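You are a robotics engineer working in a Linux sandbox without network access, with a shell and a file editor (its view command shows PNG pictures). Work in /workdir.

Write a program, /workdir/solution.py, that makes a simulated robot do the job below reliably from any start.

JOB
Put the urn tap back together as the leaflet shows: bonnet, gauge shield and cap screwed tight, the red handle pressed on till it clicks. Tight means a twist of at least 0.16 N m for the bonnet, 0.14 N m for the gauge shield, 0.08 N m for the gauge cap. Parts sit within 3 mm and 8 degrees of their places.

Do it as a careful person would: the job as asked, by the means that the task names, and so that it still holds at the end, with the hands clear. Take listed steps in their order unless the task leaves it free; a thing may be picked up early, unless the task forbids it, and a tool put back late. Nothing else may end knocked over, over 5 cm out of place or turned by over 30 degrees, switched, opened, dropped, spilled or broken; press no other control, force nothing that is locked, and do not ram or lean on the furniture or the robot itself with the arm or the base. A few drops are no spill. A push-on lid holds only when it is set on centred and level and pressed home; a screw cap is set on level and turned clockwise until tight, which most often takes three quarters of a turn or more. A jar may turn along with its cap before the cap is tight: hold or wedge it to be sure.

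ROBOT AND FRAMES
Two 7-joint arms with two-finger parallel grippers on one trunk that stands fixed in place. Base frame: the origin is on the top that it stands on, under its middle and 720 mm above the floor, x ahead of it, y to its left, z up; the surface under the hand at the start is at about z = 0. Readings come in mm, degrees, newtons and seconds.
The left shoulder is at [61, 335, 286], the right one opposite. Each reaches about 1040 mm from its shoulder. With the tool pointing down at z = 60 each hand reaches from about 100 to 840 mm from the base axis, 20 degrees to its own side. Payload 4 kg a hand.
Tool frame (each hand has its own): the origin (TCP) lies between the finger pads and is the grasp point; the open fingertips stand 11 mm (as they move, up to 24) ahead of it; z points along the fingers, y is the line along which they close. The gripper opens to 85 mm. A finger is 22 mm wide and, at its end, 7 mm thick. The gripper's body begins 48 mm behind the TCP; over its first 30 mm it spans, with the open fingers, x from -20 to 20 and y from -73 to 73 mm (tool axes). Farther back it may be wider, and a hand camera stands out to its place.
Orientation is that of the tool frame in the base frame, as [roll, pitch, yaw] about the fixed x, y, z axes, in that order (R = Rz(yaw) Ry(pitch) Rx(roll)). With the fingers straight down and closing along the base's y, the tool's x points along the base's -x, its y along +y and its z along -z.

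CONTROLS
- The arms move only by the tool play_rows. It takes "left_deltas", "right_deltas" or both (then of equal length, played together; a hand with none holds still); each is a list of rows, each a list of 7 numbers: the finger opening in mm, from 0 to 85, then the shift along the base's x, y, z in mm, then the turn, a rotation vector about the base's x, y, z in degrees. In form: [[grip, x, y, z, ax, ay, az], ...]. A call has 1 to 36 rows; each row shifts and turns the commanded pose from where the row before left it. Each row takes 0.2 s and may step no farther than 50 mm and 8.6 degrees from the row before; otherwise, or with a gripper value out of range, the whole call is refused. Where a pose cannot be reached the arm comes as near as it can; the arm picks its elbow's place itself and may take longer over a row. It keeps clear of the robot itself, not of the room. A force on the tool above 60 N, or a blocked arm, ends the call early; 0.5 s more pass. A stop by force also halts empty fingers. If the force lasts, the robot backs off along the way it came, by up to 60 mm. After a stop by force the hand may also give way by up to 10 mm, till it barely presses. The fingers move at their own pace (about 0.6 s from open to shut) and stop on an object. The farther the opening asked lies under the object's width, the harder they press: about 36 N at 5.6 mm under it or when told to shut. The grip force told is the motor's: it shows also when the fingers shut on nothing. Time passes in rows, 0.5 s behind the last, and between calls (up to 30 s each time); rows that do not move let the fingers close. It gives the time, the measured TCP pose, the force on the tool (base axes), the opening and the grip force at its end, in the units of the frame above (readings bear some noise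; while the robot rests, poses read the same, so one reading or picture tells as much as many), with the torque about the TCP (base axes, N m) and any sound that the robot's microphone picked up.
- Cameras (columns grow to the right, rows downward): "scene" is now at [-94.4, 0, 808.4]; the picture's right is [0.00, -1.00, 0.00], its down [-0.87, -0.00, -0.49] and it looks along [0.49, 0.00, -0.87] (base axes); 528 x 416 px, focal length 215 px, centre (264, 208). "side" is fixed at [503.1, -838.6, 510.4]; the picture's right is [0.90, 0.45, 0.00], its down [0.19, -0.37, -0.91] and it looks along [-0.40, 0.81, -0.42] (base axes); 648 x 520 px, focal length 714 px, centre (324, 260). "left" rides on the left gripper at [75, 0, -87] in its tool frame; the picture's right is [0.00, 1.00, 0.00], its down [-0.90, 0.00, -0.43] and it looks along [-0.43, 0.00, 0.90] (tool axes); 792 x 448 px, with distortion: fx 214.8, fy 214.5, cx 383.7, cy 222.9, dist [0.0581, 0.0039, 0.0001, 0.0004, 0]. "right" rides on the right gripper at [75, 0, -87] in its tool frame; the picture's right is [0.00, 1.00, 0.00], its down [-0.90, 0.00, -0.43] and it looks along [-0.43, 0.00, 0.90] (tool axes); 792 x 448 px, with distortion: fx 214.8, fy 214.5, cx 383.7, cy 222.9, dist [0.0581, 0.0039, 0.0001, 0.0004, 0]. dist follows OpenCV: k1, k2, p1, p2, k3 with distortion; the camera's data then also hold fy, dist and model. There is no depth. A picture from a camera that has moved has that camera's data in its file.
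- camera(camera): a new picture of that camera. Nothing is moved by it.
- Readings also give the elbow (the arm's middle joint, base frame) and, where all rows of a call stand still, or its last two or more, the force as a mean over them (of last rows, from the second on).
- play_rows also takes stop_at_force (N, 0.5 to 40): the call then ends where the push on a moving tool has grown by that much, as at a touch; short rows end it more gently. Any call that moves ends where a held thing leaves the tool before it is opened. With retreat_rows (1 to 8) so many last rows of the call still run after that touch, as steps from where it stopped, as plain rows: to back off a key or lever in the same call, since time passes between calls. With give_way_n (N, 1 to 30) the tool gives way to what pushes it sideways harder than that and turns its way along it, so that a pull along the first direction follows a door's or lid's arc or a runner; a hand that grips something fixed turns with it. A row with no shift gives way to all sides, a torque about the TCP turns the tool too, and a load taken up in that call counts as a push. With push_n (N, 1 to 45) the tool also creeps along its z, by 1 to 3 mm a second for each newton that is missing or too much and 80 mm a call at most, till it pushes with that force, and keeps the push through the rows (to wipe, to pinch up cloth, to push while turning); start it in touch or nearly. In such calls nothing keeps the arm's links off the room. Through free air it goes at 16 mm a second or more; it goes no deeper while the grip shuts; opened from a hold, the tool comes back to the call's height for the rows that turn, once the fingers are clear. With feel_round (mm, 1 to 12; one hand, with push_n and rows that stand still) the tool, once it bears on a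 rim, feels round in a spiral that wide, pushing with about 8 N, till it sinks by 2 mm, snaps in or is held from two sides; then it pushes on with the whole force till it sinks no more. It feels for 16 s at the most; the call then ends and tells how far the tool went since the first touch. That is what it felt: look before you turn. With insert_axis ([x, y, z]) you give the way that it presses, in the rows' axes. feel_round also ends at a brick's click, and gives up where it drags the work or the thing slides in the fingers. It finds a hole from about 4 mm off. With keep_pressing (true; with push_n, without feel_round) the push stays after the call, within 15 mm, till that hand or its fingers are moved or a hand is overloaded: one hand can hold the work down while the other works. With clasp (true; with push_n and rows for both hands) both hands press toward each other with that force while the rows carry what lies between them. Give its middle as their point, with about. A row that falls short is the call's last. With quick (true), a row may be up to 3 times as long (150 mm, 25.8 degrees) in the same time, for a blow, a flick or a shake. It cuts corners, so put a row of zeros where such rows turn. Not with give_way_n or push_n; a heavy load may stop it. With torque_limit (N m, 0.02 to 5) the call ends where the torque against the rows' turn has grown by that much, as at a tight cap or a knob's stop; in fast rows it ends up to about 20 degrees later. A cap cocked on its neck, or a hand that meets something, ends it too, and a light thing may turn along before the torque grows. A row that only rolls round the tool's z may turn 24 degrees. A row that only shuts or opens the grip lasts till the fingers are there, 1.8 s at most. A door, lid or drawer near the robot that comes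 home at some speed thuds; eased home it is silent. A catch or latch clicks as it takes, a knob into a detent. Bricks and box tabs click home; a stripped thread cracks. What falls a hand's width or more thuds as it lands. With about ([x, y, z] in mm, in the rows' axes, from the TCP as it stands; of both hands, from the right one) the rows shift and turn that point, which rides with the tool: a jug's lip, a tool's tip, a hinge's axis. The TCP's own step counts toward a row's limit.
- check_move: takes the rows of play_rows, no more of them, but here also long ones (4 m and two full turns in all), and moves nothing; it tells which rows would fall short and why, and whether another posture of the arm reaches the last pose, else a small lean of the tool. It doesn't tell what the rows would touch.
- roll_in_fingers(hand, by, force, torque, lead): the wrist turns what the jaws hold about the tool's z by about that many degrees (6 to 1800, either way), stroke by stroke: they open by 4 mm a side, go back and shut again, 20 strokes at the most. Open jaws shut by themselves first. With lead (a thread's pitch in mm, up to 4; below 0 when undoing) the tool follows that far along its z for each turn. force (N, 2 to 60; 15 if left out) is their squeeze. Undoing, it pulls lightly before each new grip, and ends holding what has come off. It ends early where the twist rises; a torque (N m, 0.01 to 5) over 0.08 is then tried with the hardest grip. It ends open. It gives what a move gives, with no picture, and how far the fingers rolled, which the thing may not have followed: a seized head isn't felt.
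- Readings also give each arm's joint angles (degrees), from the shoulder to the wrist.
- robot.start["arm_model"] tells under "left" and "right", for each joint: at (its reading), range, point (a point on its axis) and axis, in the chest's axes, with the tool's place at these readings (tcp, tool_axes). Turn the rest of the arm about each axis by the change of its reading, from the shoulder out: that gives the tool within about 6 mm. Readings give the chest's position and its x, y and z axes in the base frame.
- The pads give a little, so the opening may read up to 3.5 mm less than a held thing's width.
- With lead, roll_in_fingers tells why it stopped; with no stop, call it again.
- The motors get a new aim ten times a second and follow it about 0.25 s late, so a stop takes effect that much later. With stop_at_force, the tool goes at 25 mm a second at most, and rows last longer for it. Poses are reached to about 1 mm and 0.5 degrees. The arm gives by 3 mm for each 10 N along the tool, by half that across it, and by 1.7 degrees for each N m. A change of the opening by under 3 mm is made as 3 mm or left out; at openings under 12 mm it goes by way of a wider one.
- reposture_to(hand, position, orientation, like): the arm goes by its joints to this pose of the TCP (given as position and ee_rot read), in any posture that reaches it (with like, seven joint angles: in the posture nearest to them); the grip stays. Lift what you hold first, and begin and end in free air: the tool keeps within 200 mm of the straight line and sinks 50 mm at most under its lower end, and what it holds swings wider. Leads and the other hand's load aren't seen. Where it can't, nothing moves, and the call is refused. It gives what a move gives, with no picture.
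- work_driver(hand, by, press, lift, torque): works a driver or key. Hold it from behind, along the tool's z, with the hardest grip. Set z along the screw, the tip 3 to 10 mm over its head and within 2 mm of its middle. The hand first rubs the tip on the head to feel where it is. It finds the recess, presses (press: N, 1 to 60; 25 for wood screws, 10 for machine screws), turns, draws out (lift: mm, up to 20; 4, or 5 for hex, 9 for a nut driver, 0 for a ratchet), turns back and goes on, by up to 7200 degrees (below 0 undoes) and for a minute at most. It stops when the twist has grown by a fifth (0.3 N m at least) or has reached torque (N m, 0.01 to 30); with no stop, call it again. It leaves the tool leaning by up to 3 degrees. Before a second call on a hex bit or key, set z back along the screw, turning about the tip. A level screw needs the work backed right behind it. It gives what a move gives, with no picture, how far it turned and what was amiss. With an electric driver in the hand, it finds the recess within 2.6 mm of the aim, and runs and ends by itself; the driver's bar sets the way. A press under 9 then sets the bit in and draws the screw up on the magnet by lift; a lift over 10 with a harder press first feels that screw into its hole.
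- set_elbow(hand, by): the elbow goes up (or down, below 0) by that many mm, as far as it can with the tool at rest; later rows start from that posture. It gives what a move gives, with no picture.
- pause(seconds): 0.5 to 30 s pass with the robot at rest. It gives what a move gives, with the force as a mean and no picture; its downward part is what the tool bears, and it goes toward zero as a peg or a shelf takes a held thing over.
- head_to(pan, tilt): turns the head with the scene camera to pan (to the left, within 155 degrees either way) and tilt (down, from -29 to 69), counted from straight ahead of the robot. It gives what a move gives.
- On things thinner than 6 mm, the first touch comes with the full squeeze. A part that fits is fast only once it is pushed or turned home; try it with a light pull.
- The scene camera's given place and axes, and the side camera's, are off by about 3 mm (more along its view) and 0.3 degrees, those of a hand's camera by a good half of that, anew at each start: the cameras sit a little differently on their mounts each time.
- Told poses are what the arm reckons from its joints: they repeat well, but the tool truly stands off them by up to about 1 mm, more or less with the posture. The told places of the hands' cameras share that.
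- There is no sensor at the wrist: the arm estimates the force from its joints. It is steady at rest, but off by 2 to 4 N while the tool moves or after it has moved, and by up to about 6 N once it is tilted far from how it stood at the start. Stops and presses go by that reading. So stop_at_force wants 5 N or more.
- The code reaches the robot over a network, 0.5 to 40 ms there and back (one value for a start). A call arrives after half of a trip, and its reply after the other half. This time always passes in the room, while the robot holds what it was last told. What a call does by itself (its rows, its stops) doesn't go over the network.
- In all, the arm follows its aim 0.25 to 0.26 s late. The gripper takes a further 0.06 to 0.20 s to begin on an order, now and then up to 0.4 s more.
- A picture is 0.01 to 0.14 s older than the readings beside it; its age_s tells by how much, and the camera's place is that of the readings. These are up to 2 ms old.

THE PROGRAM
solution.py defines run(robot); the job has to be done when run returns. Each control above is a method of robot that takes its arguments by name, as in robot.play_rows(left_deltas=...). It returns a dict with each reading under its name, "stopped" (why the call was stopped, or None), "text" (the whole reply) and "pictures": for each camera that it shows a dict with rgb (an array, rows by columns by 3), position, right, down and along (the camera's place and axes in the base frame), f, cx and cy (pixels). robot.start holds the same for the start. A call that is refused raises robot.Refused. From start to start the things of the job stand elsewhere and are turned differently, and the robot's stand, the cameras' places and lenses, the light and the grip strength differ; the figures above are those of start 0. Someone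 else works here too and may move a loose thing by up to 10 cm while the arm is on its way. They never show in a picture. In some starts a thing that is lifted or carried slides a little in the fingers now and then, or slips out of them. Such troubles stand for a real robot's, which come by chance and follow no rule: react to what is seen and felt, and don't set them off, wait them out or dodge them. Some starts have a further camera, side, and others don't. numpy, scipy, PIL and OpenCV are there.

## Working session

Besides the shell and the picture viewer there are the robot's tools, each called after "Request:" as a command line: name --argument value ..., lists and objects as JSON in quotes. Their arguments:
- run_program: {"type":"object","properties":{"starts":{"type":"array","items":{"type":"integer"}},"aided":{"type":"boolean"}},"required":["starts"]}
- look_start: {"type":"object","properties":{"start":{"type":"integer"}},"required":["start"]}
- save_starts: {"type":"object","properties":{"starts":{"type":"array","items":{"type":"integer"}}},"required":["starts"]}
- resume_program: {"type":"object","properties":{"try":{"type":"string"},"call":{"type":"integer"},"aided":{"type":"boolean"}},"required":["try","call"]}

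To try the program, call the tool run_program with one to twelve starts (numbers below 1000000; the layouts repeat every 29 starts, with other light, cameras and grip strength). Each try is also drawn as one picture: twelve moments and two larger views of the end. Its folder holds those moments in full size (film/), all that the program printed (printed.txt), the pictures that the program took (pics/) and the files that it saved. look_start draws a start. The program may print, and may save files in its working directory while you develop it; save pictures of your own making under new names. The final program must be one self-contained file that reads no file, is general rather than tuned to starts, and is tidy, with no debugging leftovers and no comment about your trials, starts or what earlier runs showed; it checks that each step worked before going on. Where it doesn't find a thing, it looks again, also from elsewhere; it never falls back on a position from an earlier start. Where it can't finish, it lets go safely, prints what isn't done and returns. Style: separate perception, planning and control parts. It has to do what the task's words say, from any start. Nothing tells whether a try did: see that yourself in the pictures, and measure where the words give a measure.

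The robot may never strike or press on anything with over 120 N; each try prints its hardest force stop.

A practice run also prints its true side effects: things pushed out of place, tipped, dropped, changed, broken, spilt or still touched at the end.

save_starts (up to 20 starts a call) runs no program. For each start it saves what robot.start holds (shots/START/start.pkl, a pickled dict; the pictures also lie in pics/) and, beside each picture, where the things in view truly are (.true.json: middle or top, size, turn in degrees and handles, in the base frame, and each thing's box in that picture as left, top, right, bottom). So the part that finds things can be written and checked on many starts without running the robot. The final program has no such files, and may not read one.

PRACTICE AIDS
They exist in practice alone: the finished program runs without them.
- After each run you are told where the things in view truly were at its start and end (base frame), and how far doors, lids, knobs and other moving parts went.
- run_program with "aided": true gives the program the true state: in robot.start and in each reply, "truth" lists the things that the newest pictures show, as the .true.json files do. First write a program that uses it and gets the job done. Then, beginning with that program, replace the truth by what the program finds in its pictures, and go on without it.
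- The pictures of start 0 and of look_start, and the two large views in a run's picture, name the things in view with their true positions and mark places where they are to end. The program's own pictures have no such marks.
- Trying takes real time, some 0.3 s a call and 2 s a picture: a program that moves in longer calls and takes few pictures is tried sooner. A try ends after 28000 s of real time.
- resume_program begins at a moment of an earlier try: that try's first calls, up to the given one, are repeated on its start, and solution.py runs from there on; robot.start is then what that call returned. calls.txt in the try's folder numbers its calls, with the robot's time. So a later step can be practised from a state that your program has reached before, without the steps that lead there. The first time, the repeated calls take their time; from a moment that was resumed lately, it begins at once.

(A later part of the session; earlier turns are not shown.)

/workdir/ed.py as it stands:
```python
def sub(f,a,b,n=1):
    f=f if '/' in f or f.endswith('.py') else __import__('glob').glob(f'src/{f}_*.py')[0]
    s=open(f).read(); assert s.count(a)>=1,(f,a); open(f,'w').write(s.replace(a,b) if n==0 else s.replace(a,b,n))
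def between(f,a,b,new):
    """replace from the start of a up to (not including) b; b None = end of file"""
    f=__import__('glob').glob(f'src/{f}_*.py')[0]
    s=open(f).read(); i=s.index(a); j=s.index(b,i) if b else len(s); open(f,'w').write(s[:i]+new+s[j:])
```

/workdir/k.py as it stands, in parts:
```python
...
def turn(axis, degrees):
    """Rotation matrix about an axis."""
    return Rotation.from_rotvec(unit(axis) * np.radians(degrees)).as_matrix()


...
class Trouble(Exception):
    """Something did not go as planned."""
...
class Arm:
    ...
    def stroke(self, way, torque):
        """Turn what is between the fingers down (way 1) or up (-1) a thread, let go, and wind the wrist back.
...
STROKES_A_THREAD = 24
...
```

```bash
cd /workdir; cp -r src src_bak_067; grep roll runs/067_start82/trace.txt | cut -c1-300 | tail -40
```

```text
651 1219.2 l roll  {'by': 110.0, 'force': 30, 'torque': 0.3, 'lead': 2} -> [158.1 133.4 182.8] F [ 2.3 -1.2  1.8] w 35.7 0.1 q [26, -1, -36, 133, 0, 47, -29] the twist at the wrist rose to the torque asked for  21.0
653 1233.0 l roll  {'by': 110.0, 'force': 30, 'torque': 0.3, 'lead': 2} -> [158.1 133.3 182.7] F [ 1.2 -0.4  2. ] w 35.7 0.1 q [26, 0, -36, 133, 0, 47, -28] the twist at the wrist rose to the torque asked for  21.0
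655 1246.8 l roll  {'by': 110.0, 'force': 30, 'torque': 0.3, 'lead': 2} -> [158.2 133.3 182.4] F [ 0.3 -0.4  0.2] w 35.7 0.1 q [26, 0, -36, 133, 0, 47, -29] the twist at the wrist rose to the torque asked for  21.0
657 1260.3 l roll  {'by': 110.0, 'force': 30, 'torque': 0.3, 'lead': 2} -> [158.2 133.4 182.3] F [-0.8 -2.   2.5] w 35.7 0.1 q [27, 0, -36, 133, 0, 47, -29] the twist at the wrist rose to the torque asked for  22.0
659 1273.8 l roll  {'by': 110.0, 'force': 30, 'torque': 0.3, 'lead': 2} -> [158.1 133.4 182.1] F [-0.6 -1.3  2.5] w 35.7 0.2 q [27, 0, -36, 134, 0, 47, -29] the twist at the wrist rose to the torque asked for  22.0
661 1287.5 l roll  {'by': 110.0, 'force': 30, 'torque': 0.3, 'lead': 2} -> [158.6 133.2 181.9] F [ 0.  -1.3  1.3] w 35.7 0.0 q [27, 0, -35, 133, 0, 47, -29] the twist at the wrist rose to the torque asked for  22.0
663 1301.3 l roll  {'by': 110.0, 'force': 30, 'torque': 0.3, 'lead': 2} -> [158.8 132.9 181.7] F [ 0.5 -2.1  2.7] w 35.7 0.1 q [27, 0, -35, 133, 0, 47, -29] the twist at the wrist rose to the torque asked for  22.0
665 1315.1 l roll  {'by': 110.0, 'force': 30, 'torque': 0.3, 'lead': 2} -> [158.6 132.9 181.6] F [-0.6 -0.2  0.7] w 35.7 0.1 q [27, 0, -35, 134, 0, 47, -29] the twist at the wrist rose to the torque asked for  22.0
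689 1363.4 r roll  {'by': -110.0, 'force': 30, 'torque': 1, 'lead': 2} -> [156.6 132.8 187.7] F [3.1 2.6 0.3] w 36.3 0.1 q [43, 43, -62, 90, 40, 71, 72]   -110.0
695 1380.6 r roll  {'by': -110.0, 'force': 30, 'torque': 1, 'lead': 2} -> [160.5 131.8 187.8] F [2.3 1.9 0.1] w 36.0 0.1 q [51, 36, -43, 91, 26, 64, 33]   -110.0
701 1396.1 r roll  {'by': -110.0, 'force': 30, 'torque': 1, 'lead': 2} -> [158.6 133.8 189. ] F [ 3.6 -0.8  1.4] w 35.7 0.0 q [53, 35, -40, 89, 24, 65, 34]   -110.0
707 1411.7 r roll  {'by': -110.0, 'force': 30, 'torque': 1, 'lead': 2} -> [159.2 132.9 189.4] F [ 2.3 -0.2  0.7] w 36.0 0.0 q [53, 34, -39, 91, 24, 63, 35]   -110.0
713 1427.5 r roll  {'by': -110.0, 'force': 30, 'torque': 1, 'lead': 2} -> [158.9 133.1 189.2] F [ 3.1  1.2 -0.5] w 36.0 0.2 q [53, 34, -39, 90, 23, 63, 35]   -110.0
719 1443.1 r roll  {'by': -110.0, 'force': 30, 'torque': 1, 'lead': 2} -> [159.3 132.7 189.3] F [ 2.6 -1.1  2.4] w 35.7 0.0 q [53, 34, -39, 90, 23, 64, 36]   -110.0
725 1458.8 r roll  {'by': -110.0, 'force': 30, 'torque': 1, 'lead': 2} -> [159.2 133.3 189.5] F [ 3.2  0.5 -0.7] w 35.7 0.0 q [54, 34, -38, 90, 23, 64, 36]   -110.0
731 1474.6 r roll  {'by': -110.0, 'force': 30, 'torque': 1, 'lead': 2} -> [158.9 133.  189.8] F [ 3.5  0.5 -0.4] w 36.0 0.2 q [54, 34, -38, 90, 23, 64, 36]   -110.0
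737 1490.3 r roll  {'by': -110.0, 'force': 30, 'torque': 1, 'lead': 2} -> [158.8 133.2 189.4] F [ 2.4 -0.2  0.8] w 35.7 0.1 q [54, 34, -38, 90, 22, 63, 35]   -110.0
743 1506.2 r roll  {'by': -110.0, 'force': 30, 'torque': 1, 'lead': 2} -> [159.3 132.4 189.7] F [2.5 0.5 0.8] w 35.7 0.0 q [54, 34, -38, 91, 23, 63, 36]   -110.0
805 1588.2 r roll  {'by': 110.0, 'force': 30, 'torque': 0.3, 'lead': 2} -> [159.1 133.1 185.6] F [1.7 0.5 0.9] w 35.7 0.0 q [82, 29, 6, 92, -4, 60, -110]   110.0
807 1601.6 r roll  {'by': 110.0, 'force': 30, 'torque': 0.3, 'lead': 2} -> [158.2 132.7 184.7] F [2.7 0.8 0.2] w 36.0 0.1 q [72, 29, -8, 92, 5, 59, -60]   110.0
809 1613.2 r roll  {'by': 110.0, 'force': 30, 'torque': 0.3, 'lead': 2} -> [159.1 133.3 184.4] F [ 1.1 -0.5 -0.2] w 35.7 0.0 q [72, 29, -8, 92, 5, 60, -59]   110.0
811 1624.7 r roll  {'by': 110.0, 'force': 30, 'torque': 0.3, 'lead': 2} -> [158.7 133.1 183.7] F [ 2.3  2.4 -1.2] w 35.7 0.1 q [72, 29, -9, 92, 5, 60, -59]   110.0
813 1636.2 r roll  {'by': 110.0, 'force': 30, 'torque': 0.3, 'lead': 2} -> [159.5 132.9 182.9] F [ 2.3 -0.9  1.1] w 36.0 0.1 q [72, 29, -8, 92, 5, 59, -59]   110.0
815 1647.8 r roll  {'by': 110.0, 'force': 30, 'torque': 0.3, 'lead': 2} -> [158.8 133.1 182.3] F [2.9 1.8 1. ] w 35.7 0.1 q [72, 30, -9, 91, 5, 60, -59]   110.0
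817 1659.3 r roll  {'by': 110.0, 'force': 30, 'torque': 0.3, 'lead': 2} -> [158.5 132.8 182.2] F [ 3.6  1.7 -1.4] w 35.7 0.0 q [72, 29, -9, 92, 5, 59, -59]   110.0
819 1670.9 r roll  {'by': 110.0, 'force': 30, 'torque': 0.3, 'lead': 2} -> [158.9 133.2 181.2] F [3.5 0.5 0.6] w 36.0 0.1 q [72, 30, -9, 92, 5, 59, -59]   110.0
821 1682.4 r roll  {'by': 110.0, 'force': 30, 'torque': 0.3, 'lead': 2} -> [159.2 133.3 181. ] F [ 1.7  1.8 -0.4] w 35.7 0.1 q [72, 30, -9, 92, 5, 59, -59]   110.0
823 1700.7 r roll  {'by': 110.0, 'force': 30, 'torque': 0.3, 'lead': 2} -> [158.9 133.3 180.3] F [ 3.9 -0.8  0.5] w 35.7 0.1 q [69, 30, -13, 92, 8, 59, -43] the twist at the wrist rose to the torque asked for  72.0
825 1715.0 r roll  {'by': 110.0, 'force': 30, 'torque': 0.3, 'lead': 2} -> [158.5 133.3 180. ] F [ 2.5 -0.1 -0.9] w 35.7 0.1 q [55, 34, -36, 91, 22, 62, 35] the twist at the wrist rose to the torque asked for  0.0
889 1796.6 l roll  {'by': 110.0, 'force': 30, 'torque': 0.2, 'lead': 2} -> [159.4 133.5 202.4] F [ 0.3 -2.   3.1] w 47.1 0.0 q [37, -3, -24, 131, -2, 52, 111]   110.0
891 1809.9 l roll  {'by': 110.0, 'force': 30, 'torque': 0.2, 'lead': 2} -> [158.2 132.2 202. ] F [ 1.  -2.   1.5] w 48.0 0.1 q [34, -3, -27, 131, -2, 52, 58]   110.0
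893 1821.5 l roll  {'by': 110.0, 'force': 30, 'torque': 0.2, 'lead': 2} -> [158.9 133.4 201.4] F [-0.6  0.   1. ] w 47.1 0.1 q [34, -3, -28, 131, -2, 52, 58]   110.0
895 1833.0 l roll  {'by': 110.0, 'force': 30, 'torque': 0.2, 'lead': 2} -> [158.6 133.  201.2] F [ 0.5 -2.   2. ] w 47.7 0.1 q [34, -3, -28, 131, -2, 52, 58]   110.0
897 1844.5 l roll  {'by': 110.0, 'force': 30, 'torque': 0.2, 'lead': 2} -> [158.6 132.5 200.2] F [-0.7 -2.2 -0.5] w 48.0 0.0 q [33, -3, -28, 131, -2, 51, 58]   110.0
899 1856.1 l roll  {'by': 110.0, 'force': 30, 'torque': 0.2, 'lead': 2} -> [157.7 132.7 199.6] F [ 1.1 -0.5  2.1] w 47.1 0.1 q [33, -3, -29, 131, -2, 52, 58]   110.0
901 1867.6 l roll  {'by': 110.0, 'force': 30, 'torque': 0.2, 'lead': 2} -> [158.6 132.7 198.8] F [ 0.8 -3.3  1.1] w 47.7 0.1 q [33, -3, -29, 132, -2, 51, 58]   110.0
903 1879.2 l roll  {'by': 110.0, 'force': 30, 'torque': 0.2, 'lead': 2} -> [157.9 133.  198.6] F [-1.  -1.5 -0.1] w 48.0 0.0 q [33, -3, -29, 132, -2, 51, 58]   110.0
905 1890.7 l roll  {'by': 110.0, 'force': 30, 'torque': 0.2, 'lead': 2} -> [158.5 132.8 197.8] F [ 0.4 -1.   2.6] w 47.1 0.0 q [32, -3, -28, 132, -2, 51, 59]   110.0
907 1909.7 l roll  {'by': 110.0, 'force': 30, 'torque': 0.2, 'lead': 2} -> [158.5 133.4 197.8] F [ 1.8 -1.2  0.6] w 48.0 0.0 q [32, -3, -30, 131, -1, 51, 46] the twist at the wrist rose to the torque asked for  73.0
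909 1925.1 l roll  {'by': 110.0, 'force': 30, 'torque': 0.2, 'lead': 2} -> [159.5 132.8 197.5] F [ 1.1 -1.4  0.7] w 48.0 0.0 q [27, -3, -34, 132, -2, 50, -44] the twist at the wrist rose to the torque asked for  2.0
```

```bash
cd /workdir; grep -n "def " src/p_job.py src/m_arm.py; cat runs/067_start82/printed.txt | head -30
```

```text
src/p_job.py:17:    def __init__(self, robot):
src/p_job.py:28:    def routes(self, arm, goal):
src/p_job.py:33:    def follow(arm, legs):
src/p_job.py:38:    def park(self, arm):
src/p_job.py:54:    def begin(self, plans):
src/p_job.py:75:    def survey(self, name):
src/p_job.py:96:    def loaded_picture(self):
src/p_job.py:105:    def grasp(self, name, part, grip):
src/p_job.py:123:    def worth_a_try(self, plan):
src/p_job.py:127:    def take(self, name, plan, views):
src/p_job.py:148:    def take_back(self, step, inserters):
src/p_job.py:163:    def set_down(self, inserters):
src/p_job.py:182:    def fetch(self, step, inserters):
src/p_job.py:205:    def lower(self, step, plan, nudge):
src/p_job.py:214:        def height():
src/p_job.py:217:        def sink(by, shift=SLOW):
src/p_job.py:236:    def insert(self, step, nudges):
src/p_job.py:248:    def screw_tight(self, step):
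src/p_job.py:253:    def unscrew(self, kind):
src/p_job.py:265:    def rise(self, step):
src/p_job.py:272:    def inspect(self, step):
src/p_job.py:285:    def inserters(self, step):
src/p_job.py:289:    def assemble(self, step, nudges):
src/p_job.py:305:    def get_clear(self, step):
src/p_job.py:321:    def recover(self, step):
src/p_job.py:331:    def carry_out(self, step):
src/p_job.py:345:    def withdraw(self, step):
src/p_job.py:356:    def run(self):
src/p_job.py:368:def run(robot):
src/m_arm.py:16:def after_row(pose, row):
src/m_arm.py:23:    def __init__(self, robot):
src/m_arm.py:29:    def call(self, control, **arguments):
src/m_arm.py:40:    def __init__(self, body, hand, model):
src/m_arm.py:45:    def reading(self, name):
src/m_arm.py:49:    def pose(self):
src/m_arm.py:53:    def opening(self):
src/m_arm.py:57:    def holds(self):
src/m_arm.py:62:    def joints(self):
src/m_arm.py:66:    def twist(self):
src/m_arm.py:70:    def picture(self):
src/m_arm.py:77:    def rows(self, poses):
src/m_arm.py:86:    def steps(self, poses, shift, spin=ROW_TURN):
src/m_arm.py:89:    def reaches(self, poses):
src/m_arm.py:97:    def check_load(self):
src/m_arm.py:105:    def play(self, poses, **options):
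src/m_arm.py:123:    def move(self, *poses, shift=CAREFUL, rest=0):
src/m_arm.py:138:    def creep(self, by, shift=SLOW):
src/m_arm.py:142:    def line_up(self, goal, point):
src/m_arm.py:159:    def set_opening(self, opening):
src/m_arm.py:163:    def close_to(self, opening):
src/m_arm.py:168:    def let_go(self, opening):
src/m_arm.py:172:    def feel_in(self):
src/m_arm.py:177:    def press_till_click(self):
src/m_arm.py:193:    def stroke(self, way, torque):
src/m_arm.py:209:    def usual_posture(self, pose):
src/m_arm.py:212:    def raise_elbow(self):
src/m_arm.py:219:    def reposture(self, pose):
gauge shield: it does not get tight
calls 924 t 1942.4 cpu 122
```

```bash
cd /workdir; sed -n 185,225p src/m_arm.py; sed -n 1,16p src/p_job.py; sed -n 200,372p src/p_job.py; grep roll runs/067_start82/trace.txt | cut -c1-300 | head -30|tail -22;  grep roll runs/067_start91/trace.txt | cut -c1-300 | head -45 | tail -35
```

```text
            start, end = self.aim, touch.shifted(-depth * Z)
            stopped = self.play([start.toward(end, (row + 1) / rows) for row in range(rows)] + [end] * 2)
            clicked = any(word in str(self.body.readings.get("heard", "")) for word in ("snap", "click"))
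            if clicked or stopped:
                break
        self.move(above, shift=2 * SLOW)
        return clicked

    def stroke(self, way, torque):
        """Turn what is between the fingers down (way 1) or up (-1) a thread, let go, and wind the wrist back.

        Tells whether that torque was reached with hardly a turn.
        """
        self.load = None
        room = MOST_TWIST + way * self.model.polar(self.aim, self.twist)[5]
        reply = self.body.call("roll_in_fingers", hand=self.hand, by=way * float(np.clip(room, 30, STROKE)),
                               force=30, torque=torque, lead=2)
        self.aim, self.asked_opening = self.pose, self.opening
        if self.holds:
            self.set_opening(self.opening + 12)
        back = Pose(self.aim.p, tool_down(bearing(self.aim.p - self.model.foot) + way * STROKE / 2))
        self.move(*self.model.arc(self.aim, back, self.twist))
        return "torque" in (reply["stopped"] or "") and abs(reply["fingers rolled"]) < 20

    def usual_posture(self, pose):
        return self.model.solve(pose.p[None], pose.R[None])[0][0]

    def raise_elbow(self):
        """Lift the elbow if it has sunk far under its usual height."""
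        usual, present = self.model.forward([self.usual_posture(self.aim), self.joints])[0][:, 3, 2]
        if present < min(usual - 100, 430):
            self.body.call("set_elbow", hand=self.hand, by=float(usual - present - 60))
            self.aim = self.pose

    def reposture(self, pose):
        """Go by the joints to a pose, and into the usual posture for it; tells whether the robot found a way."""
        for _ in range(6):
            with suppress(Trouble):
                self.body.call("reposture_to", hand=self.hand, position=pose.p.tolist(),
                               like=self.usual_posture(pose).tolist(),
                               orientation=Rotation.from_matrix(pose.R).as_euler("xyz", degrees=True).tolist())


# ======================================================================================
# The job
# ======================================================================================

TRIES_A_STEP, SURVEYS_A_STEP, MOVES_A_FETCH, AIMS_A_GRIP, PLANS_A_CHOICE, ROUTES_A_PLAN = 14, 12, 7, 4, 60, 2
STROKES_A_THREAD = 24
ABOVE_THE_TAP = 205.0
# Shifts of the aim along the tool's x and y. The fingers centre a part along y, so x is the less certain.
NUDGES = ((0, 0), (-0.8, 0), (0.8, 0), (0, 0.6), (0, 0), (0.8, 0), (-0.8, 0), (0, -0.6))


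class Assembler:
    """Carries out the leaflet's steps, with one arm at work and the other parked."""

                self.set_down(inserters)
        if step.part in self.scene.loose:
            self.scene.rule_out(step.part, self.scene.loose.pop(step.part))
        raise Trouble("it could not be got into a good grip")

    def lower(self, step, plan, nudge):
        """Sight the held part's place and lower the part until it rests there; tells whether it went in."""
        arm = self.arm
        views = [self.loaded_picture()]
        arm.move(*plan.poses[1:3], rest=1)
        views.append(self.loaded_picture())
        meets, rests = self.scene.sight_target(step, views)
        meets, underside = meets + arm.aim.R @ [*nudge, 0], arm.load.pose.p

        def height():
            return arm.pose.apply(underside)[2]

        def sink(by, shift=SLOW):
            goal = height() + by[2]
            if arm.creep(by, shift) or height() < rests[2] + 1.2:
                return True
            if step.torque:
                arm.feel_in()
                arm.creep(min(goal - height(), 0) * Z, shift)
            return height() < goal + 1.2

        arm.move(arm.aim.shifted((meets - arm.pose.apply(underside)) * LEVEL))
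        lowest = rests[2] - 2 * bool(step.torque)
        entered = arm.line_up(meets + 2.5 * Z, underside) and sink(max(lowest - height(), -6.5) * Z, GENTLE)
        if entered and step.centred:
            entered = sink(rests + (step.centred - step.rests) * Z - arm.pose.apply(underside))
        if entered and height() > rests[2] + 1.2:
            sink((lowest - height()) * Z)
        self.scene.sight_load(arm.load, arm.picture(), arm.pose, arm.opening)
        return max(height(), arm.pose.apply(arm.load.pose.p)[2]) < rests[2] + step.play

    def insert(self, step, nudges):
        """Bring the held part into its place, with a slightly different aim after each miss."""
        arm = self.arm
        for nudge in islice(nudges, AIMS_A_GRIP):
            plan = self.begin(self.planner.insertions(step, arm.hand, arm.load))
            if not plan:
                raise Trouble("the hand does not reach its place")
            if self.lower(step, plan, nudge):
                return
            arm.move(arm.aim.at_height(plan.poses[2].p[2]), shift=2 * SLOW)
        raise Trouble("it does not go in")

    def screw_tight(self, step):
        """Screw the part down till the twist is reached, and again to be sure that it no longer gives."""
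        if not any(self.arm.stroke(1, step.torque) for _ in range(STROKES_A_THREAD)):
            raise Trouble("it does not get tight")

    def unscrew(self, kind):
        """Undo the part in the fingers till a light pull lifts it."""
        arm = self.arm
        for _ in range(STROKES_A_THREAD):
            grip = arm.aim
            if arm.creep(5 * Z, GENTLE):
                return
            arm.move(grip, shift=SLOW)
            arm.stroke(-1, torque=1)
            arm.close_to(kind.squeeze)
        raise Trouble("it does not come off")

    def rise(self, step):
        """Draw the hand straight up, till it and its load are clear of the tap and of the part that was put in."""
        arm, kind = self.arm, PARTS[step.part]
        top = self.scene.tap.p[2] + max(step.clears, (step.home + kind.height) * (not arm.load))
        lowest = arm.aim.apply(hand_points(arm.opening, arm.load))[:, 2].min()
        arm.move(arm.aim.shifted(max(top + 15 - lowest, 0) * Z), shift=3 * SLOW)

    def inspect(self, step):
        """Look at a part's place, from another side too if need be; tells whether the part sits there."""
        plans = self.planner.inspections(step)
        if arm := self.arm:
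            plans.sort(key=lambda plan: (plan.hand != arm.hand, sum(arm.aim.gap(plan.poses[0]))))
        for first in (0, len(plans) // 3 + 1):
            if plan := self.begin(plans[first:]):
                views = [self.arm.picture()]
                self.arm.move(*plan.poses[1:], rest=1)
                if self.scene.sight_fitted(step, views + [self.arm.picture()]):
                    return True
        return False

    def inserters(self, step):
        """The hands that reach a part's place."""
        return [hand for hand in HANDS if self.planner.insertions(step, hand)] or list(HANDS)

    def assemble(self, step, nudges):
        """One try at one step of the leaflet."""
        if not self.scene.tap:
            self.survey(step.part)
        self.fetch(step, self.inserters(step))
        self.insert(step, nudges)
        if step.torque:
            self.screw_tight(step)
        else:
            self.arm.let_go(self.arm.opening + 10)
        self.rise(step)
        if step.clicks and not self.arm.press_till_click():
            raise Trouble("it does not click")
        if not self.inspect(step):
            raise Trouble("it does not sit in its place")

    def get_clear(self, step):
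        """After trouble, take the hand away from what it was at, and put down what it still holds."""
        arm = self.arm
        if not arm or not self.scene.tap:
            return
        if not arm.load:
            arm.set_opening(max(arm.opening, PARTS[step.part].width + 12))
        if not (arm.load or arm.reaches([arm.aim.backed(10)])):
            self.park(arm)
        elif level_distance(arm.aim.p, self.scene.tap.apply(step.x * X)) < 25:
            self.rise(step)
        elif arm.aim.p[2] < 100:
            arm.play(arm.steps([arm.aim.backed(STAND_OFF)], CAREFUL))
        if arm.load:
            self.set_down(self.inserters(step))

    def recover(self, step):
        """After trouble, get clear and look for a lost part in the tap; tells whether the step is done all the same."""
        self.get_clear(step)
        load = step.part not in self.scene.loose and self.scene.handled.get(step.part)
        if not (load and level_distance(load.last_place, self.scene.tap.apply(step.x * X)) < 90 and self.inspect(step)):
            return False
        if step.torque or step.clicks:  # nothing shows that it is fast, so it is put on anew
            self.scene.loose[step.part] = self.scene.fitted.pop(step.part)
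        return step.part in self.scene.fitted

    def carry_out(self, step):
        """Try a step until it is done; tells whether it is."""
        nudges, self.surveys = cycle(NUDGES), 0
        for tries in range(TRIES_A_STEP):
            try:
                if not (tries and self.recover(step)):
                    self.assemble(step, nudges)
                return True
            except Trouble as trouble:
                print(f"{PARTS[step.part].label}: {trouble}")
            if self.surveys >= SURVEYS_A_STEP:
                break
        return False

    def withdraw(self, step):
        """Leave the hand empty and out of the way."""
        with suppress(Trouble):
            self.get_clear(step)
        with suppress(Trouble):
            if self.arm and self.arm.load:
                self.arm.creep(-self.arm.aim.p[2] * Z)
                self.arm.let_go(self.arm.opening + 12)
            if self.arm:
                self.park(self.arm)

    def run(self):
        for arm in self.arms.values():
            with suppress(Trouble):
                self.park(arm)
        left = list(STEPS)
        while left and self.carry_out(left[0]):
            del left[0]
        self.withdraw(left[0] if left else STEPS[-1])
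        if left:
            print("Not done:", ", ".join(PARTS[step.part].label for step in left))


def run(robot):
    Assembler(robot).run()
238  410.1 r roll  {'by': 110.0, 'force': 30, 'torque': 0.3, 'lead': 2} -> [159.7 201.   92.8] F [1.7 1.2 1.4] w 60.9 0.0 q [78, 44, -3, 83, 2, 53, -57]   110.0
240  429.0 r roll  {'by': 110.0, 'force': 30, 'torque': 0.3, 'lead': 2} -> [159.3 201.   93.1] F [3.2 1.2 1.2] w 58.8 0.0 q [74, 44, -8, 83, 7, 53, -39] the twist at the wrist rose to the torque asked for  72.0
242  443.9 r roll  {'by': 110.0, 'force': 30, 'torque': 0.3, 'lead': 2} -> [159.7 201.2  93.2] F [ 2.9 -0.4 -0.7] w 58.8 0.0 q [62, 48, -31, 83, 27, 57, 34] the twist at the wrist rose to the torque asked for  1.0
619 1015.2 l roll  {'by': 110.0, 'force': 30, 'torque': 0.3, 'lead': 2} -> [159.5 132.6 188.5] F [ 0.  -0.6  0.5] w 36.0 0.1 q [7, -2, -52, 133, -3, 48, 128]   110.0
621 1028.3 l roll  {'by': 110.0, 'force': 30, 'torque': 0.3, 'lead': 2} -> [157.5 131.5 187.6] F [1.6 0.1 1.5] w 36.0 0.1 q [8, -1, -54, 132, -1, 48, 57]   110.0
623 1039.9 l roll  {'by': 110.0, 'force': 30, 'torque': 0.3, 'lead': 2} -> [158.9 133.6 187.5] F [ 0.6 -0.5  1.3] w 35.7 0.0 q [12, -1, -48, 133, -2, 48, 60]   110.0
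625 1051.4 l roll  {'by': 110.0, 'force': 30, 'torque': 0.3, 'lead': 2} -> [158.3 132.4 187.6] F [-0.6 -0.6  1.4] w 35.7 0.1 q [15, -1, -47, 132, -1, 48, 57]   110.0
627 1063.0 l roll  {'by': 110.0, 'force': 30, 'torque': 0.3, 'lead': 2} -> [159.  133.4 187.6] F [ 0.9 -1.3  0.1] w 36.0 0.2 q [18, -1, -43, 133, -2, 48, 59]   110.0
629 1074.5 l roll  {'by': 110.0, 'force': 30, 'torque': 0.3, 'lead': 2} -> [158.4 132.8 186.9] F [-1.4 -2.5  1.2] w 35.7 0.1 q [20, -1, -43, 133, 0, 48, 56]   110.0
631 1086.1 l roll  {'by': 110.0, 'force': 30, 'torque': 0.3, 'lead': 2} -> [158.7 133.2 185.9] F [-0.1 -0.9  2.1] w 35.7 0.1 q [21, -1, -40, 133, -1, 48, 58]   110.0
633 1097.6 l roll  {'by': 110.0, 'force': 30, 'torque': 0.3, 'lead': 2} -> [158.7 133.  185.4] F [ 3.6 -2.3  2.8] w 36.0 0.0 q [22, -1, -40, 133, 0, 48, 57]   110.0
635 1108.9 l roll  {'by': 110.0, 'force': 30, 'torque': 0.3, 'lead': 2} -> [158.7 133.2 184.7] F [-0.4 -2.1  2.1] w 35.7 0.2 q [24, -1, -38, 133, 0, 47, 56]   110.0
637 1120.4 l roll  {'by': 110.0, 'force': 30, 'torque': 0.3, 'lead': 2} -> [158.7 133.1 183.7] F [-0.6 -1.9  0.6] w 35.7 0.2 q [25, -1, -37, 133, -1, 47, 57]   110.0
639 1136.8 l roll  {'by': 110.0, 'force': 30, 'torque': 0.3, 'lead': 2} -> [158.4 133.2 184. ] F [-2.  -1.6  2.5] w 35.7 0.0 q [24, -1, -38, 133, 0, 48, -29] the twist at the wrist rose to the torque asked for  21.0
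641 1150.6 l roll  {'by': 110.0, 'force': 30, 'torque': 0.3, 'lead': 2} -> [158.5 133.1 183.7] F [-1.2 -0.9  2.9] w 35.7 0.0 q [25, 0, -37, 133, 0, 48, -29] the twist at the wrist rose to the torque asked for  22.0
643 1164.4 l roll  {'by': 110.0, 'force': 30, 'torque': 0.3, 'lead': 2} -> [158.9 132.9 183.5] F [-0.1  0.1  3.4] w 35.7 0.0 q [25, 0, -37, 133, 0, 48, -29] the twist at the wrist rose to the torque asked for  22.0
645 1177.8 l roll  {'by': 110.0, 'force': 30, 'torque': 0.3, 'lead': 2} -> [159.1 132.8 183.3] F [ 1.3 -0.1  3.1] w 35.7 0.1 q [25, 0, -37, 133, 0, 47, -29] the twist at the wrist rose to the torque asked for  22.0
647 1191.7 l roll  {'by': 110.0, 'force': 30, 'torque': 0.3, 'lead': 2} -> [158.9 132.9 183.2] F [1.1 0.5 0. ] w 35.7 0.0 q [26, -1, -37, 133, 0, 47, -28] the twist at the wrist rose to the torque asked for  22.0
649 1205.4 l roll  {'by': 110.0, 'force': 30, 'torque': 0.3, 'lead': 2} -> [158.1 133.3 183. ] F [1.  0.  0.5] w 35.7 0.1 q [26, -1, -37, 133, 0, 47, -29] the twist at the wrist rose to the torque asked for  22.0
651 1219.2 l roll  {'by': 110.0, 'force': 30, 'torque': 0.3, 'lead': 2} -> [158.1 133.4 182.8] F [ 2.3 -1.2  1.8] w 35.7 0.1 q [26, -1, -36, 133, 0, 47, -29] the twist at the wrist rose to the torque asked for  21.0
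653 1233.0 l roll  {'by': 110.0, 'force': 30, 'torque': 0.3, 'lead': 2} -> [158.1 133.3 182.7] F [ 1.2 -0.4  2. ] w 35.7 0.1 q [26, 0, -36, 133, 0, 47, -28] the twist at the wrist rose to the torque asked for  21.0
655 1246.8 l roll  {'by': 110.0, 'force': 30, 'torque': 0.3, 'lead': 2} -> [158.2 133.3 182.4] F [ 0.3 -0.4  0.2] w 35.7 0.1 q [26, 0, -36, 133, 0, 47, -29] the twist at the wrist rose to the torque asked for  21.0
482  799.0 r roll  {'by': 110.0, 'force': 30, 'torque': 0.3, 'lead': 2} -> [229.9 -10.   95.2] F [ 0.2 -0.9  0.6] w 59.7 0.1 q [38, 30, -33, 119, 26, 38, 25] the twist at the wrist rose to the torque asked for  0.0
934 1417.6 r roll  {'by': 110.0, 'force': 30, 'torque': 0.3, 'lead': 2} -> [229.  -79.2 188.9] F [-1.1 -1.5  1. ] w 35.1 0.1 q [21, 12, -40, 121, 10, 50, -118]   110.0
936 1430.8 r roll  {'by': 110.0, 'force': 30, 'torque': 0.3, 'lead': 2} -> [229.5 -79.1 188. ] F [ 0.7 -1.3  1.1] w 35.9 0.1 q [23, 12, -37, 121, 9, 50, -65]   110.0
938 1442.4 r roll  {'by': 110.0, 'force': 30, 'torque': 0.3, 'lead': 2} -> [228.9 -78.9 188.2] F [-0.5  0.7 -0.1] w 35.1 0.0 q [30, 11, -29, 121, 7, 50, -63]   110.0
940 1454.0 r roll  {'by': 110.0, 'force': 30, 'torque': 0.3, 'lead': 2} -> [229.7 -79.1 188.1] F [-0.1 -0.3  0.7] w 35.6 0.1 q [32, 10, -27, 121, 6, 50, -62]   110.0
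942 1465.6 r roll  {'by': 110.0, 'force': 30, 'torque': 0.3, 'lead': 2} -> [228.6 -79.  188.1] F [ 0.  -1.2  0.2] w 35.9 0.1 q [35, 10, -23, 121, 5, 50, -60]   110.0
944 1477.2 r roll  {'by': 110.0, 'force': 30, 'torque': 0.3, 'lead': 2} -> [229.7 -78.9 186.9] F [ 0.7 -0.6  2.3] w 35.6 0.2 q [36, 10, -22, 121, 5, 49, -61]   110.0
946 1488.8 r roll  {'by': 110.0, 'force': 30, 'torque': 0.3, 'lead': 2} -> [229.4 -79.  186.5] F [ 0.2 -0.9  0.3] w 35.6 0.1 q [37, 10, -21, 121, 5, 49, -60]   110.0
948 1500.4 r roll  {'by': 110.0, 'force': 30, 'torque': 0.3, 'lead': 2} -> [228.9 -79.2 185.7] F [ 0.1 -0.4  0.7] w 35.9 0.1 q [38, 10, -21, 122, 5, 49, -60]   110.0
950 1512.0 r roll  {'by': 110.0, 'force': 30, 'torque': 0.3, 'lead': 2} -> [229.3 -79.2 185.2] F [ 0.5 -1.4 -0.9] w 35.1 0.1 q [38, 10, -20, 122, 5, 49, -60]   110.0
952 1540.4 r roll  {'by': 110.0, 'force': 30, 'torque': 0.3, 'lead': 2} -> [229.8 -79.  184.6] F [ 0.2 -0.6  1.2] w 35.1 0.0 q [39, 10, -19, 122, 4, 49, -63] the twist at the wrist rose to the torque asked for  85.0
954 1556.5 r roll  {'by': 110.0, 'force': 30, 'torque': 0.3, 'lead': 2} -> [229.3 -78.8 184.7] F [-0.8 -0.9  0.6] w 35.1 0.0 q [27, 12, -33, 121, 8, 49, 20] the twist at the wrist rose to the torque asked for  22.0
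956 1570.4 r roll  {'by': 110.0, 'force': 30, 'torque': 0.3, 'lead': 2} -> [229.2 -79.3 184.5] F [1.2 0.3 0.6] w 35.6 0.0 q [27, 12, -33, 121, 8, 49, 20] the twist at the wrist rose to the torque asked for  22.0
958 1584.5 r roll  {'by': 110.0, 'force': 30, 'torque': 0.3, 'lead': 2} -> [229.5 -80.1 184.3] F [ 0.  -0.4  0.4] w 35.1 0.0 q [27, 12, -33, 122, 8, 49, 21] the twist at the wrist rose to the torque asked for  22.0
960 1598.3 r roll  {'by': 110.0, 'force': 30, 'torque': 0.3, 'lead': 2} -> [229.6 -79.7 184.2] F [-0.6  0.   0.2] w 35.6 0.2 q [27, 12, -33, 121, 8, 49, 20] the twist at the wrist rose to the torque asked for  21.0
962 1612.4 r roll  {'by': 110.0, 'force': 30, 'torque': 0.3, 'lead': 2} -> [229.5 -79.8 184. ] F [ 1.3 -0.1  0.8] w 35.6 0.0 q [28, 12, -33, 121, 8, 49, 21] the twist at the wrist rose to the torque asked for  22.0
964 1626.2 r roll  {'by': 110.0, 'force': 30, 'torque': 0.3, 'lead': 2} -> [229.3 -79.5 183.7] F [ 0.  -1.3  0.3] w 35.6 0.0 q [28, 12, -32, 121, 8, 49, 20] the twist at the wrist rose to the torque asked for  22.0
966 1640.3 r roll  {'by': 110.0, 'force': 30, 'torque': 0.3, 'lead': 2} -> [229.4 -79.2 183.5] F [-0.1  0.4  0.7] w 35.6 0.1 q [28, 12, -32, 121, 8, 49, 20] the twist at the wrist rose to the torque asked for  22.0
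968 1654.0 r roll  {'by': 110.0, 'force': 30, 'torque': 0.3, 'lead': 2} -> [229.4 -78.8 183.2] F [-0.4 -0.4  0.2] w 35.1 0.1 q [28, 12, -32, 121, 8, 49, 20] the twist at the wrist rose to the torque asked for  21.0
970 1667.6 r roll  {'by': 110.0, 'force': 30, 'torque': 0.3, 'lead': 2} -> [229.4 -78.6 183. ] F [ 0.  -1.6  0.4] w 35.1 0.0 q [28, 12, -32, 122, 8, 49, 20] the twist at the wrist rose to the torque asked for  21.0
972 1681.7 r roll  {'by': 110.0, 'force': 30, 'torque': 0.3, 'lead': 2} -> [229.4 -78.7 182.7] F [-0.2 -0.8  0.1] w 35.1 0.0 q [28, 12, -32, 122, 8, 49, 20] the twist at the wrist rose to the torque asked for  21.0
974 1695.7 r roll  {'by': 110.0, 'force': 30, 'torque': 0.3, 'lead': 2} -> [229.4 -78.5 182.6] F [0.5 0.1 1.3] w 35.6 0.0 q [28, 12, -32, 122, 8, 49, 21] the twist at the wrist rose to the torque asked for  21.0
976 1709.3 r roll  {'by': 110.0, 'force': 30, 'torque': 0.3, 'lead': 2} -> [229.4 -79.1 182.3] F [ 1.5 -0.2  0.5] w 35.1 0.1 q [28, 12, -32, 122, 8, 48, 22] the twist at the wrist rose to the torque asked for  21.0
978 1723.1 r roll  {'by': 110.0, 'force': 30, 'torque': 0.3, 'lead': 2} -> [229.3 -79.1 182.3] F [ 0.  -0.8 -0.1] w 35.1 0.1 q [28, 12, -32, 121, 8, 49, 21] the twist at the wrist rose to the torque asked for  22.0
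980 1736.4 r roll  {'by': 110.0, 'force': 30, 'torque': 0.3, 'lead': 2} -> [229.3 -78.9 182. ] F [ 1.1 -0.4  0.2] w 35.1 0.1 q [29, 12, -32, 122, 8, 49, 20] the twist at the wrist rose to the torque asked for  21.0
1005 1784.0 l roll  {'by': -110.0, 'force': 30, 'torque': 1, 'lead': 2} -> [229.  -79.3 188.6] F [ 1.5 -0.3  2.9] w 36.5 0.2 q [63, 25, -7, 98, 4, 57, -105]   -110.0
1011 1801.3 l roll  {'by': -110.0, 'force': 30, 'torque': 1, 'lead': 2} -> [229.1 -79.7 189.3] F [ 1.3 -0.6  1.8] w 35.6 0.0 q [58, 26, -13, 97, 7, 58, -61]   -110.0
1017 1817.0 l roll  {'by': -110.0, 'force': 30, 'torque': 1, 'lead': 2} -> [228.9 -79.6 188.9] F [1.2 0.2 1.8] w 35.6 0.0 q [59, 26, -12, 97, 6, 58, -61]   -110.0
1023 1832.7 l roll  {'by': -110.0, 'force': 30, 'torque': 1, 'lead': 2} -> [229.2 -79.5 189.5] F [0.8 0.4 0.9] w 35.9 0.2 q [59, 26, -12, 97, 6, 58, -61]   -110.0
1029 1848.4 l roll  {'by': -110.0, 'force': 30, 'torque': 1, 'lead': 2} -> [228.7 -79.3 190. ] F [1.5 0.4 1.1] w 35.6 0.1 q [60, 26, -11, 97, 6, 58, -60]   -110.0
1035 1864.3 l roll  {'by': -110.0, 'force': 30, 'torque': 1, 'lead': 2} -> [229.7 -79.6 190.1] F [0.  0.5 1.8] w 35.1 0.0 q [60, 25, -10, 97, 5, 58, -60]   -110.0
1041 1880.0 l roll  {'by': -110.0, 'force': 30, 'torque': 1, 'lead': 2} -> [228.9 -79.7 190.2] F [1.5 1.7 1.9] w 35.9 0.1 q [60, 26, -10, 96, 5, 59, -59]   -110.0
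1047 1895.8 l roll  {'by': -110.0, 'force': 30, 'torque': 1, 'lead': 2} -> [229.  -79.7 190.4] F [ 1.3 -0.2  1.6] w 35.6 0.1 q [61, 25, -10, 97, 5, 58, -60]   -110.0
1053 1911.6 l roll  {'by': -110.0, 'force': 30, 'torque': 1, 'lead': 2} -> [229.4 -79.7 191.1] F [1.2 0.5 1.8] w 35.1 0.1 q [61, 25, -10, 97, 5, 58, -59]   -110.0
1059 1927.3 l roll  {'by': -110.0, 'force': 30, 'torque': 1, 'lead': 2} -> [229.5 -79.4 191.4] F [1.2 0.4 1.2] w 35.6 0.1 q [61, 25, -9, 97, 5, 58, -59]   -110.0
```

```bash
cd /workdir; python3 --version; for d in runs/067_start*; do echo -n "$d: "; grep " roll " $d/trace.txt | awk '{ if ($0 ~ /twist/) printf "T%s ", $NF; else printf "%s ", ($NF==110.0?".":($NF==-110.0?"-":$NF)) }'; echo; done; grep -h " roll " runs/067_start*/trace.txt | sed 's/.*q \[[^]]*\]//' | sed 's/[-0-9.]*$//' | sort | uniq -c; head -20 src/a_geometry.py
```

```text
Python 3.13.15
runs/067_start79: . . . . . . . . . T72.0 T0.0 . . . . . . . . . T72.0 T11.0 . . . . . . . . . T72.0 T2.0 
runs/067_start82: . . . . . . . . . T72.0 T1.0 . . . . . . . . . . T21.0 T22.0 T22.0 T22.0 T22.0 T22.0 T21.0 T21.0 T21.0 T22.0 T22.0 T22.0 T22.0 T22.0 - - - - - - - - - - . . . . . . . . . T72.0 T0.0 . . . . . . . . . T73.0 T2.0 
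runs/067_start86: . . . . . . . . . T72.0 T2.0 . . . . . . . . . T72.0 T1.0 . . . . . . . . . T78.0 T2.0 
runs/067_start87: . . . . . . . . . T71.0 T1.0 . . . . . . . . . T72.0 T1.0 . . . . . . . . . T73.0 T2.0 
runs/067_start88: . . . . . . . . . T72.0 T2.0 . . . . . . . . . T72.0 T17.0 . . . . . . . . . T72.0 T2.0 
runs/067_start89: . . . . . . . . . T72.0 T1.0 . . . . . . . . . T72.0 T2.0 . . . . . . . . . T78.0 T2.0 
runs/067_start90: . . . . . . . . . T72.0 T1.0 . . . . . . . . . T72.0 T2.0 . . . . . . . . . T73.0 T2.0 
runs/067_start91: . . . . . . . . . T72.0 T0.0 . . . . . . . . . T85.0 T22.0 T22.0 T22.0 T21.0 T22.0 T22.0 T22.0 T21.0 T21.0 T21.0 T21.0 T21.0 T22.0 T21.0 - - - - - - - - - - . . . . . . . . . T72.0 T1.0 . . . . . . . . . T73.0 T16.0 
runs/067_start92: . . . . . . . . . T72.0 T2.0 . . . . . . . . . T72.0 T2.0 . . . . . . . . . T72.0 T2.0 
runs/067_start93: . . . . . . . . . T72.0 T2.0 . . . . . . . . . T72.0 T1.0 . . . . . . . . . T72.0 T2.0 
runs/067_start94: . . . . . . . . . T72.0 T1.0 . . . . . . . . . . T72.0 T2.0 . . . . . . . . . T72.0 T1.0 
runs/067_start97: . . . . . . . . . T72.0 T2.0 . . . . . . . . . T72.0 T2.0 . . . . . . . . . T72.0 T2.0 
    364    
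    101  the twist at the wrist rose to the torque asked for  
"""Reassemble the urn tap with a two-armed robot, in the order of its leaflet.

Lengths are in mm, angles in degrees, places in the robot's base frame unless said otherwise.
Sections: geometry and models, perception, planning, control, the job.
"""
from contextlib import suppress
from copy import copy
from dataclasses import dataclass, field
from functools import reduce
from itertools import accumulate, chain, cycle, islice, product
from types import SimpleNamespace

import cv2
import numpy as np
from scipy import ndimage
from scipy.spatial.transform import Rotation

# ======================================================================================
# Geometry
# ======================================================================================
```

```bash
cd /workdir; cat > e1.py <<'EOF'
from ed import *
sub('m','''        Tells whether that torque was reached with hardly a turn.
''','''        Tells whether that torque was reached, and how far the fingers rolled.
''')
sub('m','''        return "torque" in (reply["stopped"] or "") and abs(reply["fingers rolled"]) < 20
''','''        return "torque" in (reply["stopped"] or ""), abs(reply["fingers rolled"])
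''')
sub('p','''        if not any(self.arm.stroke(1, step.torque) for _ in range(STROKES_A_THREAD)):
            raise Trouble("it does not get tight")
''','''        reached_before = False
        for _ in range(STROKES_A_THREAD):
            reached, rolled = self.arm.stroke(1, step.torque)
            if reached and reached_before and rolled < GIVE_OF_A_GRIP:
                return
            reached_before = reached
        raise Trouble("it does not get tight")
''')
sub('p','''STROKES_A_THREAD = 24
''','''STROKES_A_THREAD = 24
GIVE_OF_A_GRIP = 45  # how far the fingers may roll on a part that stands still
''')
EOF
python3 e1.py; cat tr.sh; for s in 89 92 91; do echo == $s; cat runs/067_start$s/printed.txt; done; grep -n "not reach" -B14 runs/067_start89/trace.txt | cut -c1-220
```

```text
#!/bin/sh
# tr.sh run start : events only
f=$(ls -d runs/$(printf %03d ${1#0})_start${2:-*})/trace.txt
grep -E "TROUBLE|SIGHT|MATCH|>>|REFUSED|check_move|roll|stopped|thud|snap|push_n|SURVEY" $f | cut -c1-${3:-190}
== 89
bonnet: the hand does not reach its place
calls 724 t 1276.7 cpu 88
== 92
valve stem: it does not sit in its place
sight tube: it has slipped out of the fingers
calls 1034 t 1696.7 cpu 127
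== 91
valve stem: it has slipped out of the fingers
valve spring: it has slipped out of the fingers
gauge seal: it does not sit in its place
gauge seal: it has slipped out of the fingers
gauge shield: it does not get tight
calls 1248 t 2400.8 cpu 152
288-254  362.3 r play (9, array([-43.4, -12. ,   0. ]))  -> [148.8 -87.7 174.8] F [ 2.2 -0.5 -0.9] w 54.4 0.0 q [5, 23, -81, 128, 29, 52, 31]   
289-255  364.2 r play (7, array([  0. ,   0. , -83.8]))  -> [147.8 -88.5  90.5] F [ 1.3 -0.8  0. ] w 54.0 0.0 q [25, 31, -59, 136, 47, 37, 14]   
290-255  364.2 >> take right cost 4.2 lean 0
291-256  364.2 PIC 40 right
292-256  364.2 E33 SIGHT 0.2s bonnet [ 96.2 -35.2  21.2] tilt 0 yaw 0
293-257  366.4 r play (7, array([-52.3,  53.2, -14.4]))  -> [ 96.2 -35.1  76.6] F [0.9 0.2 0.3] w 54.4 0.0 q [44, 35, -53, 131, 49, 38, 1]   
294-258  366.4 PIC 41 right
295-258  366.4 E34 SIGHT 0.0s bonnet [ 96.2 -35.2  21.2] tilt 0 yaw 0
296-259  367.2 r play (1, array([0., 0., 0.]))  -> [ 96.5 -35.1  76.7] F [0.8 0.2 0.2] w 54.4 0.1 q [44, 35, -53, 131, 49, 38, 1]   
297-260  370.7 r play (15, array([  0.,   0., -45.])) {'stop_at_force': 6.0} -> [ 96.4 -35.3  31.2] F [1.1 0.7 1.4] w 54.0 0.1 q [52, 40, -43, 133, 60, 30, -9]   
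298-261  371.6 r play (1, array([0., 0., 0.]))  -> [ 96.4 -35.4  31.3] F [1.3 0.  2. ] w 40.0 31.5 q [52, 40, -43, 133, 60, 30, -9]   
299-262  372.9 r play (4, array([0., 0., 0.]))  -> [ 96.4 -35.4  31.3] F [1.1 0.  1.9] w 40.0 31.4 q [52, 40, -43, 133, 60, 30, -9]   
300-263  373.6 r play (1, array([0., 0., 4.]))  -> [ 96.2 -35.4  35.3] F [ 1.5  0.2 -0.1] w 40.0 31.2 q [51, 40, -44, 133, 59, 30, -8]   
301-264  374.9 r play (4, array([ 0.,  0., 45.]))  -> [ 96.4 -35.2  80.3] F [ 2.1 -0.3 -0.5] w 40.0 31.0 q [44, 35, -54, 130, 48, 38, 3]   
302:264  374.9 !! TROUBLE in assemble the hand does not reach its place
```

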